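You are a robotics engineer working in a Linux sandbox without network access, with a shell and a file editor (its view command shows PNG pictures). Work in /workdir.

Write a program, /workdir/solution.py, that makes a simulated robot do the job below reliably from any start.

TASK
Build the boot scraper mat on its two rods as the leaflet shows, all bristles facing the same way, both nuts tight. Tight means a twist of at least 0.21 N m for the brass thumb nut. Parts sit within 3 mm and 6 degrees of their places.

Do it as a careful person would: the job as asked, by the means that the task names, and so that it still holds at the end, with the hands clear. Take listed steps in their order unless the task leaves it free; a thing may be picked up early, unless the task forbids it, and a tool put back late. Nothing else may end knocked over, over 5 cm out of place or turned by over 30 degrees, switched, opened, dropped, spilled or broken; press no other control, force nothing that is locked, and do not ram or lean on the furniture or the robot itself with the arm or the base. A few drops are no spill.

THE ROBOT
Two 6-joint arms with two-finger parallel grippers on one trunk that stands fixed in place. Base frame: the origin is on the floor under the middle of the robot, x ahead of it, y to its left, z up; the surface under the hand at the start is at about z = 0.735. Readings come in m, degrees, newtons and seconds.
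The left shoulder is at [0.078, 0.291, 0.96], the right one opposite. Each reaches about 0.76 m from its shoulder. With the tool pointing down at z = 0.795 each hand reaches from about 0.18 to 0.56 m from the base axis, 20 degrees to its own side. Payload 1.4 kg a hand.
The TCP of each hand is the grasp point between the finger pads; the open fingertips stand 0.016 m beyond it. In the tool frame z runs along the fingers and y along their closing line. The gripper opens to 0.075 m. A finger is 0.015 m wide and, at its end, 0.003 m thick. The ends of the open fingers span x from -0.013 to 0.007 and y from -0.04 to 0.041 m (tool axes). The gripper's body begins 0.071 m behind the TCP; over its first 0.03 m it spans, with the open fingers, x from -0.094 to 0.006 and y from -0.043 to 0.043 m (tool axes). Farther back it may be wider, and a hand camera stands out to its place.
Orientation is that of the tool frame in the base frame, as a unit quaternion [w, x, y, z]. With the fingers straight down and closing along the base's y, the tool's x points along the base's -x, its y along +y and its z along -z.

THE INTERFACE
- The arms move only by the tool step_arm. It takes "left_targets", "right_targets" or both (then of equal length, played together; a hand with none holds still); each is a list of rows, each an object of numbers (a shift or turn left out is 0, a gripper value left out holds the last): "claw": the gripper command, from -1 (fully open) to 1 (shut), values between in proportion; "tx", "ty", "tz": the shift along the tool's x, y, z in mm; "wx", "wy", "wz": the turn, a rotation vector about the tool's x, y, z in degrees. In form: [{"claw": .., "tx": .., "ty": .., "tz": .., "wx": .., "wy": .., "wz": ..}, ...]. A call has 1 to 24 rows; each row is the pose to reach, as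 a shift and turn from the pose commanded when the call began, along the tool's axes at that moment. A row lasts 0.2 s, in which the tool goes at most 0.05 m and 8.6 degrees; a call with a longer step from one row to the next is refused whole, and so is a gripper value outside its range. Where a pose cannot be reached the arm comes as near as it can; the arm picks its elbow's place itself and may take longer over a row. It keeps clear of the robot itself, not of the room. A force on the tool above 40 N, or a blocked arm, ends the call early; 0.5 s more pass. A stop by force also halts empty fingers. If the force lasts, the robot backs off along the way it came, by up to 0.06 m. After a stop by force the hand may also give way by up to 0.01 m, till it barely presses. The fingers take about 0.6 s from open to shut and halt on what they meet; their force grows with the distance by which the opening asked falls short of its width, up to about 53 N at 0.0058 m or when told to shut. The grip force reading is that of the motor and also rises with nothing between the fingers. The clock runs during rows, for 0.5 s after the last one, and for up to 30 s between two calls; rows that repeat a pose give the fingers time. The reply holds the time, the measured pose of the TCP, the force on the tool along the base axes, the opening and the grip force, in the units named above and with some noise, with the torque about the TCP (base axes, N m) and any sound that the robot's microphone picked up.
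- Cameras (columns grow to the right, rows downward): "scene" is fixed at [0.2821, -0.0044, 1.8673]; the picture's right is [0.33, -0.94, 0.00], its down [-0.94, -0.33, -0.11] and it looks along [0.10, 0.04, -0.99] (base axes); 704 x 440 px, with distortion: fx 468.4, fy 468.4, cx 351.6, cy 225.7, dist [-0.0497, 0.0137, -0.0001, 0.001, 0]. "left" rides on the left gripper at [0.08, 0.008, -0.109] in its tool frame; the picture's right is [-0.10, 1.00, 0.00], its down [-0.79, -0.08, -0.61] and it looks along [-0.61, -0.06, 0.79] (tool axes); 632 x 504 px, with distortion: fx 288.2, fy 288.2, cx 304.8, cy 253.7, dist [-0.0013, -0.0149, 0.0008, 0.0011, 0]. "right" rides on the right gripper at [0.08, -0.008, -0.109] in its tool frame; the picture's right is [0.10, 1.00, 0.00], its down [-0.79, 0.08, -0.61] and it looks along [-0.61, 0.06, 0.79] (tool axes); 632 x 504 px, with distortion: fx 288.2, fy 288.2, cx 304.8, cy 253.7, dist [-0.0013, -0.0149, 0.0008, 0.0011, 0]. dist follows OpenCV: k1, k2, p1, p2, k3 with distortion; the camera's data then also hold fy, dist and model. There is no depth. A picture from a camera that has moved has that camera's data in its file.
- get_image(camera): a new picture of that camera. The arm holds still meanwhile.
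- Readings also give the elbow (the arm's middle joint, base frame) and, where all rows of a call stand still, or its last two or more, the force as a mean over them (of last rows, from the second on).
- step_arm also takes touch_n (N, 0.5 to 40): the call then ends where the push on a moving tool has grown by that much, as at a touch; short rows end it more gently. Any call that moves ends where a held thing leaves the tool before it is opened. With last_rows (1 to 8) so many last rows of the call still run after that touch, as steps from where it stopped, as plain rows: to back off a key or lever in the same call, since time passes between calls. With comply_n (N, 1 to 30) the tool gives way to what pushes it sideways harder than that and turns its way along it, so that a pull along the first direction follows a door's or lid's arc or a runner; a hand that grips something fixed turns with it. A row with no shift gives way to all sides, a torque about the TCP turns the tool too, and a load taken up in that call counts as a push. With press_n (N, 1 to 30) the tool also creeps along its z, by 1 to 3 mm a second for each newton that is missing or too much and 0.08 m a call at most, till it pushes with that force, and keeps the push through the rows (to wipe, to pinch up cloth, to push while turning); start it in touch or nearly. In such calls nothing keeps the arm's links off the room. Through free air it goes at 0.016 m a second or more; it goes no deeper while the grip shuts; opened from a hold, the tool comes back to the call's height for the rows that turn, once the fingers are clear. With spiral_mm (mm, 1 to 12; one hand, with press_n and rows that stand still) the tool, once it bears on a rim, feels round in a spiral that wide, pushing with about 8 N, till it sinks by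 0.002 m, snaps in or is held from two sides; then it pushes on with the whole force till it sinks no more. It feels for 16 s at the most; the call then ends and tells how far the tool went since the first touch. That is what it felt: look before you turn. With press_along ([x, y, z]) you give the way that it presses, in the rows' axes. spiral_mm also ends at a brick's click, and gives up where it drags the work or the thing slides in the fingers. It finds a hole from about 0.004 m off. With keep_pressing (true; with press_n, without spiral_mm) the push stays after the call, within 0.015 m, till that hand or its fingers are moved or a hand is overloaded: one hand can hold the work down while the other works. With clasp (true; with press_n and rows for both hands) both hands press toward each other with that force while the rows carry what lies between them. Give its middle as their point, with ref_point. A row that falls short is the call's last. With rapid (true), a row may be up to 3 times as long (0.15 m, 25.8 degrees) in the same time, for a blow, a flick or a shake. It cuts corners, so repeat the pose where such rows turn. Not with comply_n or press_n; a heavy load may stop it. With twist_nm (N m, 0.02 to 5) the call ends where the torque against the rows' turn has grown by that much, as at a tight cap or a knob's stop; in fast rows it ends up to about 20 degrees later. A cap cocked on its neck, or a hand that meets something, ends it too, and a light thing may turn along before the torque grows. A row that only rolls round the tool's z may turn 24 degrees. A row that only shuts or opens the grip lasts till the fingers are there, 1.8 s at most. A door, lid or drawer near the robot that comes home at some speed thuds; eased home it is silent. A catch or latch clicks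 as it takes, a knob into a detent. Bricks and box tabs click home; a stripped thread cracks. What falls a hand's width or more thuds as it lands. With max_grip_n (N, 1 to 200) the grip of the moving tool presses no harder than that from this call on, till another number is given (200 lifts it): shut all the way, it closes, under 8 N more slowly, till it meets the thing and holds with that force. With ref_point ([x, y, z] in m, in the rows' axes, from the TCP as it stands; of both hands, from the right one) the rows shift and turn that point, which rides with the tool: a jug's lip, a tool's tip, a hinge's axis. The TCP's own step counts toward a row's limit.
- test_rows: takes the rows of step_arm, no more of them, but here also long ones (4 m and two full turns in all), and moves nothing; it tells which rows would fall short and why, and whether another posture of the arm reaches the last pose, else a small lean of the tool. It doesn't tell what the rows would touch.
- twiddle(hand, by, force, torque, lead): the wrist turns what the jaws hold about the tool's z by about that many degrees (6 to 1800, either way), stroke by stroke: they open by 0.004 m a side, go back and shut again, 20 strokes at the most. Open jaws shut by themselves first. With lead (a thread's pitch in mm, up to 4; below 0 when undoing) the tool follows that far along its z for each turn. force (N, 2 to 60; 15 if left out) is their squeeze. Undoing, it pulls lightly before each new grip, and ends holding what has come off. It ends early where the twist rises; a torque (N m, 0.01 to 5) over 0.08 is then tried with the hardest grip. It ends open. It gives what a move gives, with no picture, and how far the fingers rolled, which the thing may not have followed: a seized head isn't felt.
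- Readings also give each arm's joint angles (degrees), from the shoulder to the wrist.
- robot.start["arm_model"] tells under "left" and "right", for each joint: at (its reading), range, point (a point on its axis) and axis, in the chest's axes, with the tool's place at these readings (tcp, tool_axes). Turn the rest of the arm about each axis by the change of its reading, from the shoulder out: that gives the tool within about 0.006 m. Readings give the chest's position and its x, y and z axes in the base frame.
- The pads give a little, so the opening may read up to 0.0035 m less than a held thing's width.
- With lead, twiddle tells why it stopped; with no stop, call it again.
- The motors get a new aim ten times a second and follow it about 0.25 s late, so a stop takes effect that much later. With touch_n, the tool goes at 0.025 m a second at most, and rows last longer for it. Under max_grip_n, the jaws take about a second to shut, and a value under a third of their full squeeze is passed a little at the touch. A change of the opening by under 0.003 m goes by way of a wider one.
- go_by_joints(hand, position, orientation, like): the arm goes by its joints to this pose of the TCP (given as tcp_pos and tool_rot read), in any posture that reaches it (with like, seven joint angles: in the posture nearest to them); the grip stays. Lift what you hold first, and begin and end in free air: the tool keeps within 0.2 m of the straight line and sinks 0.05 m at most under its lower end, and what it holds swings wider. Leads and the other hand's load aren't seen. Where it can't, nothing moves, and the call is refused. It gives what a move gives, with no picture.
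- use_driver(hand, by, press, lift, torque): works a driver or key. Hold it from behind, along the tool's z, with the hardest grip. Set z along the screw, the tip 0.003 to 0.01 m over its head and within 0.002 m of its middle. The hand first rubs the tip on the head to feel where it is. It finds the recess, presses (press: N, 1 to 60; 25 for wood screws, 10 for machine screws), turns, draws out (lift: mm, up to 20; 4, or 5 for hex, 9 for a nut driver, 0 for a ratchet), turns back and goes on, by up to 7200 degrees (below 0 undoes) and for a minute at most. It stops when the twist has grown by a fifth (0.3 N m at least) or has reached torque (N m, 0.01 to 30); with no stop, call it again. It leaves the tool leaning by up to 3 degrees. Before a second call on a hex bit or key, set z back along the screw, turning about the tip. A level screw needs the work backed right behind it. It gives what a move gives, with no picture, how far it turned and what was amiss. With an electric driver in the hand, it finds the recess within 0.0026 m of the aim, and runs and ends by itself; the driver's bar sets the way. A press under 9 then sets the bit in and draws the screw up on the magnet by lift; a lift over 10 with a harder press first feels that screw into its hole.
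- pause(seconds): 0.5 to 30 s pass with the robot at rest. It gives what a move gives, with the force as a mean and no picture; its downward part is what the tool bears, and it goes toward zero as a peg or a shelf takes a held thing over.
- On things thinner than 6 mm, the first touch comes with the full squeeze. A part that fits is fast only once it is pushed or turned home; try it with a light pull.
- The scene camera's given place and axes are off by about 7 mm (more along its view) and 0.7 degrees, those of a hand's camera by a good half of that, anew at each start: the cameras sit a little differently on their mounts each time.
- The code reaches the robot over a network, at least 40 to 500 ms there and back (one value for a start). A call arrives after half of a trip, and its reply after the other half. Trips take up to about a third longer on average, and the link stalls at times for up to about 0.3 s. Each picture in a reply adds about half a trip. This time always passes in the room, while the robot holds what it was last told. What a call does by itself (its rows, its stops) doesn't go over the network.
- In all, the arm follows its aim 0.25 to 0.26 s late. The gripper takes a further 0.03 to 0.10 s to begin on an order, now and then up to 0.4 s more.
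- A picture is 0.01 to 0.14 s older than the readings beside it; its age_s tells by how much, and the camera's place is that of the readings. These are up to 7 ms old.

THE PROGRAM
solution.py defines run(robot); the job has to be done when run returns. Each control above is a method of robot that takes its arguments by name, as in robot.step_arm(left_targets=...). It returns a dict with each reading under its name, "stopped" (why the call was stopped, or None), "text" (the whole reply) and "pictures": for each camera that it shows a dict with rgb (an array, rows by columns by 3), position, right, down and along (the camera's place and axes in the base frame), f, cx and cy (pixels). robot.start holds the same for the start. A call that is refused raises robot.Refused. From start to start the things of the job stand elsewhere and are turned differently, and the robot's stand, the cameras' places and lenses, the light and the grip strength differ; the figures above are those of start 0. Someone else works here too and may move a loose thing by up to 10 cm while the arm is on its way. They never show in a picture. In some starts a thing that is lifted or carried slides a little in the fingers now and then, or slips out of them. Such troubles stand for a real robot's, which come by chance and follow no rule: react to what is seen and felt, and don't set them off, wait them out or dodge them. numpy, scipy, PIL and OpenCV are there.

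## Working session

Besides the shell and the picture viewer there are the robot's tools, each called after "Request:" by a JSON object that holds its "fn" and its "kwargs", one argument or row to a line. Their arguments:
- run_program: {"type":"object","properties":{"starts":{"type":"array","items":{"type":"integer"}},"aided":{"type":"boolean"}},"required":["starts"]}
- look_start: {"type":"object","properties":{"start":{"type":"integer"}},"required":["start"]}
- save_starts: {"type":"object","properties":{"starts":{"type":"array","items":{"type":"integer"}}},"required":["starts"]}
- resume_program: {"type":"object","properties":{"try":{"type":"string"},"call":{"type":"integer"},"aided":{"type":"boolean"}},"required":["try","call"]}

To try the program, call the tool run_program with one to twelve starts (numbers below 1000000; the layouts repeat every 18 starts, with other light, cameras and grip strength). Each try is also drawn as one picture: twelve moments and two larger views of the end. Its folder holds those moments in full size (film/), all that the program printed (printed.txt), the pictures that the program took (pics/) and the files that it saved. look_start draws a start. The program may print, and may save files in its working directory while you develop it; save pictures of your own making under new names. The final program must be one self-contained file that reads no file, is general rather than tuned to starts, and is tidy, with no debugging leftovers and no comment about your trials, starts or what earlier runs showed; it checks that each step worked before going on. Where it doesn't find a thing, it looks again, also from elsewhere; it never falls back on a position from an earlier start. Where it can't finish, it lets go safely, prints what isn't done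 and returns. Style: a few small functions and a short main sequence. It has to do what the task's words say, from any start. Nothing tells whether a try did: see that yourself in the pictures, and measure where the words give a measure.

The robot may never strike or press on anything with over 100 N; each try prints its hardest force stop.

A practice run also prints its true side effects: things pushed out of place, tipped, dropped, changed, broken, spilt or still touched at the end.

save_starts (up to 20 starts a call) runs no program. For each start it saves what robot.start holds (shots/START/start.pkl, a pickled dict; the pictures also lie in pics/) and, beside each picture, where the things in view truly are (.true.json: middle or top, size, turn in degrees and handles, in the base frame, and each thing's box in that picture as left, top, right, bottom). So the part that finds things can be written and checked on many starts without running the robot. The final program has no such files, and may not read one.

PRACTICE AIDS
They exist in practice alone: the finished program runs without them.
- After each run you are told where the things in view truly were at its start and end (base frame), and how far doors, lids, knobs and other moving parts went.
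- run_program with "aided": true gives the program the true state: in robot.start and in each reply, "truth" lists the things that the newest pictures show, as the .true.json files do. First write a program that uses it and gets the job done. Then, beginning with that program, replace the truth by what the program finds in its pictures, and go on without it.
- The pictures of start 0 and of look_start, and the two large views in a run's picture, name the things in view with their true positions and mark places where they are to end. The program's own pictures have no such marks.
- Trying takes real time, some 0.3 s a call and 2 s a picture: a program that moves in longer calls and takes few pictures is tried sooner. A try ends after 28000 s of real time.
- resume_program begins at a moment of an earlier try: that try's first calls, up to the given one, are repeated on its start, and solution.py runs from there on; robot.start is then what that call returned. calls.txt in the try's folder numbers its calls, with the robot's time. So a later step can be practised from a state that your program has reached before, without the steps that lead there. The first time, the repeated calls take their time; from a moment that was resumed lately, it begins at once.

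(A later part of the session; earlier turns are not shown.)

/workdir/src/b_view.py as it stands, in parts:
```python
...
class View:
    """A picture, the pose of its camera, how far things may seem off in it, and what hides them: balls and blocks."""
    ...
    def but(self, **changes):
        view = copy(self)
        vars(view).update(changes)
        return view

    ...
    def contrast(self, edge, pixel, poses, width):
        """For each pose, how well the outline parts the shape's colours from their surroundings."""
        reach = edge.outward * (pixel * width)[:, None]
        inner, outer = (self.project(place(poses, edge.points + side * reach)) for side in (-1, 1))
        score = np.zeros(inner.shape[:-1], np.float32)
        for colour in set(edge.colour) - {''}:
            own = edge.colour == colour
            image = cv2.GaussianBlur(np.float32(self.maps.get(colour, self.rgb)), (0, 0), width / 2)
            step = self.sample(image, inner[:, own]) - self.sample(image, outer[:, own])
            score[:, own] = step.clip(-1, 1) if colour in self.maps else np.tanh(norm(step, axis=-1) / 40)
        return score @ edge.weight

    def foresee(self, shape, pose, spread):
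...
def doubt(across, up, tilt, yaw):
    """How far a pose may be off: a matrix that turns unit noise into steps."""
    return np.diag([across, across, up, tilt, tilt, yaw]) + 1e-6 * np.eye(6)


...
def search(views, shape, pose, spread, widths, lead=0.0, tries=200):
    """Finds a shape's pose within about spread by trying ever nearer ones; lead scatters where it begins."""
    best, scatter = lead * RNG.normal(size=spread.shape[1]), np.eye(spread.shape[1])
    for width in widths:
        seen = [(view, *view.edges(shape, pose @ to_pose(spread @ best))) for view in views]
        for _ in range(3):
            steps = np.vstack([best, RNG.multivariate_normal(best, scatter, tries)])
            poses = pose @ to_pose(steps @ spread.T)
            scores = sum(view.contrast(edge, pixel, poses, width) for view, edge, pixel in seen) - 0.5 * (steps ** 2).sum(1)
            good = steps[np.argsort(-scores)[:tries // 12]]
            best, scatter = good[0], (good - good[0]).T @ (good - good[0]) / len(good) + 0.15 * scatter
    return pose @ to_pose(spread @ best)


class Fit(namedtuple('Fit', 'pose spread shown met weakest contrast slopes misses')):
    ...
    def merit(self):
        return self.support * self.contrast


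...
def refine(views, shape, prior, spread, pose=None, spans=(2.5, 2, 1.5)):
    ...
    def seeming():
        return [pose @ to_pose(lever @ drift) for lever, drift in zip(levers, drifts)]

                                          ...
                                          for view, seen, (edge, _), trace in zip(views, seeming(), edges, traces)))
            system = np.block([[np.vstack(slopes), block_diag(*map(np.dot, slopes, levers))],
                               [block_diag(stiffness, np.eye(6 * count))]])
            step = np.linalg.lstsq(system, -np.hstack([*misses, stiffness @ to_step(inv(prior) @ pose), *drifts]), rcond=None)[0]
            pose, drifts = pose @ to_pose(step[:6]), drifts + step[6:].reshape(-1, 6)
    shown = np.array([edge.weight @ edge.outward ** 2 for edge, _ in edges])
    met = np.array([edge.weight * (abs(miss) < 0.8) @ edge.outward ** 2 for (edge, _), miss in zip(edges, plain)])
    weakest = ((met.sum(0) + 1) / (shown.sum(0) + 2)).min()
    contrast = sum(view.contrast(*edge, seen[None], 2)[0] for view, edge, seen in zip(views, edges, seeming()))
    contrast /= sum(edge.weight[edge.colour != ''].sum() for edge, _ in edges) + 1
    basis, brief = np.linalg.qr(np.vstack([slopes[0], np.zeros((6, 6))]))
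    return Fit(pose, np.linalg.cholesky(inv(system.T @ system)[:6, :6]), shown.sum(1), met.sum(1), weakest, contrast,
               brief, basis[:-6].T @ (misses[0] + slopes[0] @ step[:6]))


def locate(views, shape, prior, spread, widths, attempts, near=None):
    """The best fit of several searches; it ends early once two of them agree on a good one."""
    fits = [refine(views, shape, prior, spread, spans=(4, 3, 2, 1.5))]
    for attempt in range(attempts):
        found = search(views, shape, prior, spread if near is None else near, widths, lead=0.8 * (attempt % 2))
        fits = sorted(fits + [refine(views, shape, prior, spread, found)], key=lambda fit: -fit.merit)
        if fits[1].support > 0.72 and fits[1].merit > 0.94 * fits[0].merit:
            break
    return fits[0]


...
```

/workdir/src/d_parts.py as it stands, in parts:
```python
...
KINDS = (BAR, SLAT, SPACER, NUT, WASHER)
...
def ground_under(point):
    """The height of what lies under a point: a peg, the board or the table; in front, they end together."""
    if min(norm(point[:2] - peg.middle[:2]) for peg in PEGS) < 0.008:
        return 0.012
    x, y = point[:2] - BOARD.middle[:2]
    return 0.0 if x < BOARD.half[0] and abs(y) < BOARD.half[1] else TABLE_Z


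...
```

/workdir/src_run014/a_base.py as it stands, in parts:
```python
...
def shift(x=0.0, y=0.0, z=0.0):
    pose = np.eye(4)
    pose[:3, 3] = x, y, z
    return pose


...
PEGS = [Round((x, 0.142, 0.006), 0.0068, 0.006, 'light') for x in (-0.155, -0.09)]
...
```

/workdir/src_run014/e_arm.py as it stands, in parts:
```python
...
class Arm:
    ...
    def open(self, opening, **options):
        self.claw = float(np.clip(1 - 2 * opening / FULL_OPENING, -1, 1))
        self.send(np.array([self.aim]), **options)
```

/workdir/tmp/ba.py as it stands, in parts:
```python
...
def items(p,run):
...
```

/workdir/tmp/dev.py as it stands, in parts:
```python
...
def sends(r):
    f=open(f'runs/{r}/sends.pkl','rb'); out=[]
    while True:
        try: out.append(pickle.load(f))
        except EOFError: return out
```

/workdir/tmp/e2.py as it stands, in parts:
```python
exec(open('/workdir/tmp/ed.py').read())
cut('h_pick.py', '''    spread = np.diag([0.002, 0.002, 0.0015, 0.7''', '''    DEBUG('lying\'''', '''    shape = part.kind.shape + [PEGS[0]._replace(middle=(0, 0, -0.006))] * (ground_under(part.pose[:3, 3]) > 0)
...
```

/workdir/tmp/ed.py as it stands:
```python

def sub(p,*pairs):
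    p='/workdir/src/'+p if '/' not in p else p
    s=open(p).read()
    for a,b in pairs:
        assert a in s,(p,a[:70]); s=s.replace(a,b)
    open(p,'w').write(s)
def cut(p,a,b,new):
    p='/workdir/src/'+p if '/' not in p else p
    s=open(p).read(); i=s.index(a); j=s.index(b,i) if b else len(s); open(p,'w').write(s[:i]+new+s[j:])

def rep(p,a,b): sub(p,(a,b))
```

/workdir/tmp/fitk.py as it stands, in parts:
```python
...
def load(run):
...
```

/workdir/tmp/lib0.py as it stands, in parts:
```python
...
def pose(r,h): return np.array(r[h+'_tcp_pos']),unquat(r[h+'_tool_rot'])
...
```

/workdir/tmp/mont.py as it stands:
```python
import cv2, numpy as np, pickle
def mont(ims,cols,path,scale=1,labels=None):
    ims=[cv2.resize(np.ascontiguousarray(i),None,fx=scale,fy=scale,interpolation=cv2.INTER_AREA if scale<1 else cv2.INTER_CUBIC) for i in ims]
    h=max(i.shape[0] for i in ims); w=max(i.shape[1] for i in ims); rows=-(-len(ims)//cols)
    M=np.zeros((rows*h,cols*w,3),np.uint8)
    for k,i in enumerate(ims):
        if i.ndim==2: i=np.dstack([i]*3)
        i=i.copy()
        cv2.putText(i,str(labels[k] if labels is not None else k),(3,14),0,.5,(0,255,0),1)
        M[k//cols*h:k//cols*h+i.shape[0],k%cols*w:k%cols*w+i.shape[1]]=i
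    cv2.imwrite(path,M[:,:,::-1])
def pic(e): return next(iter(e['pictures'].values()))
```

View /workdir/tmp/a.png

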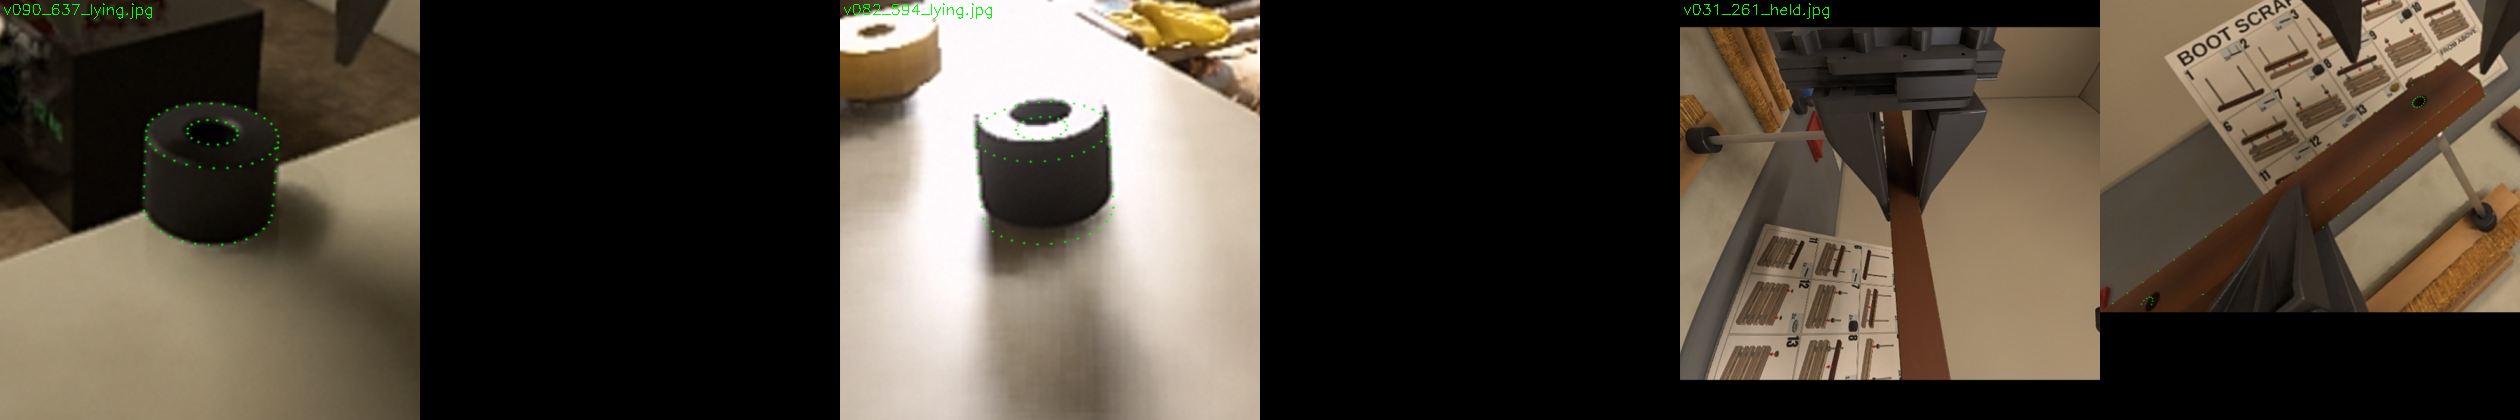

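```bash
cd /workdir && cat > tmp/e1.py <<'E'
exec(open('/workdir/tmp/ed.py').read())
sub('b_view.py',
('''"""For each pose, how well the outline parts the shape's colours from their surroundings."""''',
 '''"""For each pose, how well each outline point parts the shape's colour from its surroundings.

        Where that colour has no map, any change counts."""'''),
("for colour in set(edge.colour) - {''}:","for colour in set(edge.colour):"),
("        return score @ edge.weight\n","        return score * edge.weight\n"),
("scores = sum(view.contrast(edge, pixel, poses, width) for","scores = sum(view.contrast(edge, pixel, poses, width).sum(1) for"),
("""    contrast = sum(view.contrast(*edge, seen[None], 2)[0] for view, edge, seen in zip(views, edges, seeming()))
""","""    contrast = sum(view.contrast(edge, pixel, seen[None], 2)[0] @ (edge.colour != '')
                   for view, (edge, pixel), seen in zip(views, edges, seeming()))
"""),
("        return self.support * self.contrast\n","        return self.support * np.sqrt(self.weakest * max(self.contrast, 0))\n"),
('''"""The best fit of several searches; it ends early once two of them agree on a good one."""''',
'''"""The best fit of several searches, every other one blind to colours; it ends early once two agree on a good one."""'''),
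("""        found = search(views, shape, prior, spread if near is None else near, widths, lead=0.8 * (attempt % 2))
""","""        seen = [view.but(maps={}) for view in views] if attempt % 2 else views
        found = search(seen, shape, prior, spread if near is None else near, widths, lead=0.8 * (attempt > 1))
"""),
)
E
python3 tmp/e1.py; cat > tmp/t32.py <<'E'
# benchmark: lying dumps with a disturbed prior, old against new code
import sys,glob,re,pickle,time
import numpy as np
g={'__name__':'dev'}
for _f in sorted(glob.glob('/workdir/%s/[a-y]*.py'%sys.argv[1])): exec(compile(open(_f).read(),_f,'exec'),g)
globals().update({k:v for k,v in g.items() if k!='__name__'})
rng=np.random.default_rng(1); res={}
for f in sorted(glob.glob('runs/01[234]_*/w*_lying.pkl')):
    d=pickle.load(open(f,'rb')); v=View(*d[0][0][:5]); name,pose=d[1:]; kind=next(k for k in KINDS if k.name==name)
    shape = kind.shape + [PEGS[0]._replace(middle=(0, 0, -0.006))] * (ground_under(pose[:3, 3]) > 0)
    spread = np.diag([0.002, 0.002, 0.0015, 0.7, 1, 0.7]) if kind.long else doubt(0.0018, 0.0015, 0.7, 0)
    for k in range(2):
        p=shift(*rng.normal(0,[.002,.002,.001]))@pose
        fit = locate([v], shape, p, spread, (5, 3, 2), 4)
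        if fit.support < 0.65: fit = max(fit, locate([v], shape, p, spread @ doubt(2, 1.5, 1, 1), (8, 5, 3, 2), 6), key=lambda fit: fit.merit)
        res[f,k]=(name,fit.support)
pickle.dump(res,open('tmp/res_%s.pkl'%sys.argv[1],'wb'))
E
time (OMP_NUM_THREADS=1 python3 tmp/t32.py src & OMP_NUM_THREADS=1 python3 tmp/t32.py src_run014; wait); python3 - <<'E'
import pickle,numpy as np
a=pickle.load(open('/workdir/tmp/res_src_run014.pkl','rb')); b=pickle.load(open('/workdir/tmp/res_src.pkl','rb'))
for name in ('spacer','nut','washer','slat','bristle bar'):
    K=[k for k in a if a[k][0]==name]; best={k:max(a[k[0],0][1],a[k[0],1][1],b[k[0],0][1],b[k[0],1][1]) for k in K}; K=[k for k in K if best[k]>.55]
    print(name,len(K),'old poor',sum(a[k][1]<best[k]-.15 for k in K),'new poor',[(k[0][5:-10],round(b[k][1],2),round(best[k],2)) for k in K if b[k][1]<best[k]-.15])
E
```

```text
spacer 266 old poor 16 new poor [('012_start22/w108', np.float64(0.48), np.float64(0.91))]
nut 66 old poor 1 new poor []
washer 42 old poor 0 new poor []
slat 66 old poor 3 new poor []
bristle bar 72 old poor 0 new poor [('012_start22/w274', np.float64(0.35), np.float64(0.59))]
real	2m20.464s
user	3m27.374s
sys	0m0.810s
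```

```bash
cd /workdir; grep -h "at grasp" runs/01[24]*/debug.txt | sed 's/.*dz //' | python3 -c "
import sys,numpy as np; d=np.array([float(x) for x in sys.stdin]); print(len(d),np.percentile(d,[0,5,25,50,75,95,100]))"; sed -n 1,40p runs/014_start42/calls.txt | cut -c1-150 | head -5; python3 - <<'E'
import sys; sys.path.insert(0,'/workdir/tmp')
from dev import *
S=pickle.load(open('/workdir/shots/0/start.pkl','rb')); print([k for k in S])
for c,name,batch,read,joints,opt,rep,load in sends('014_start48'):
    if c==1082: print(rep['text'], rep['stopped'])
E
```

```text
244 [-2.7 -1.3  0.2  1.   1.9  2.8  3.7]
1 1.4 s step_arm
2 2.9 s step_arm
3 3.9 s step_arm
4 4.0 s get_image
5 5.8 s step_arm
['stopped', 'text', 't', 'left_tcp_pos', 'left_tool_rot', 'left_contact_force', 'left_moment', 'left_grip_width', 'left_grasp_force', 'left_joint angles', 'left_elbow', 'right_tcp_pos', 'right_tool_rot', 'right_contact_force', 'right_moment', 'right_grip_width', 'right_grasp_force', 'right_joint angles', 'right_elbow', 'chest position', 'chest axes', 'pictures', 'arm_model']
t: 2292.5
left_tcp_pos: [0.2888, 0.1477, 0.7941]
left_tool_rot: [0.19, 0.041, 0.981, 0.025]
left_contact_force: [1.4, 0.7, 5.7]
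left_moment: [0.01, 1.25, -0.03]
left_grip_width: 0.0453
left_grasp_force: 59.0
left_joint angles: [38.0, 10.7, 0.0, 139.9, 12.8, 104.9, 31.0]
left_elbow: [0.1134, 0.2582, 1.2206]
left hand out of reach, approached as far as the arm can: row 4 (row 4: the arm would meet the robot's body; short by 0.005 m and 0.0 degrees)
right_tcp_pos: [0.4759, -0.1886, 0.9377]
right_tool_rot: [0.026, -0.323, 0.946, -0.029]
right_contact_force: [-0.8, 0.5, -0.5]
right_moment: [-0.02, 0.0, -0.03]
right_grip_width: 0.0397
right_grasp_force: 0.1
right_joint angles: [18.2, 45.6, 0.0, 50.5, 80.9, 93.3, -19.6]
right_elbow: [0.2561, -0.2374, 1.1436]
left joints allow a turn about the tool's z of: [160.0, 0.0]
chest position: [-0.0002, 0.0001, 0.9599]
chest axes: [[1.0, 0.0, 0.0], [0.0, 1.0, 0.0], [0.0, 0.0, 1.0]] None
```

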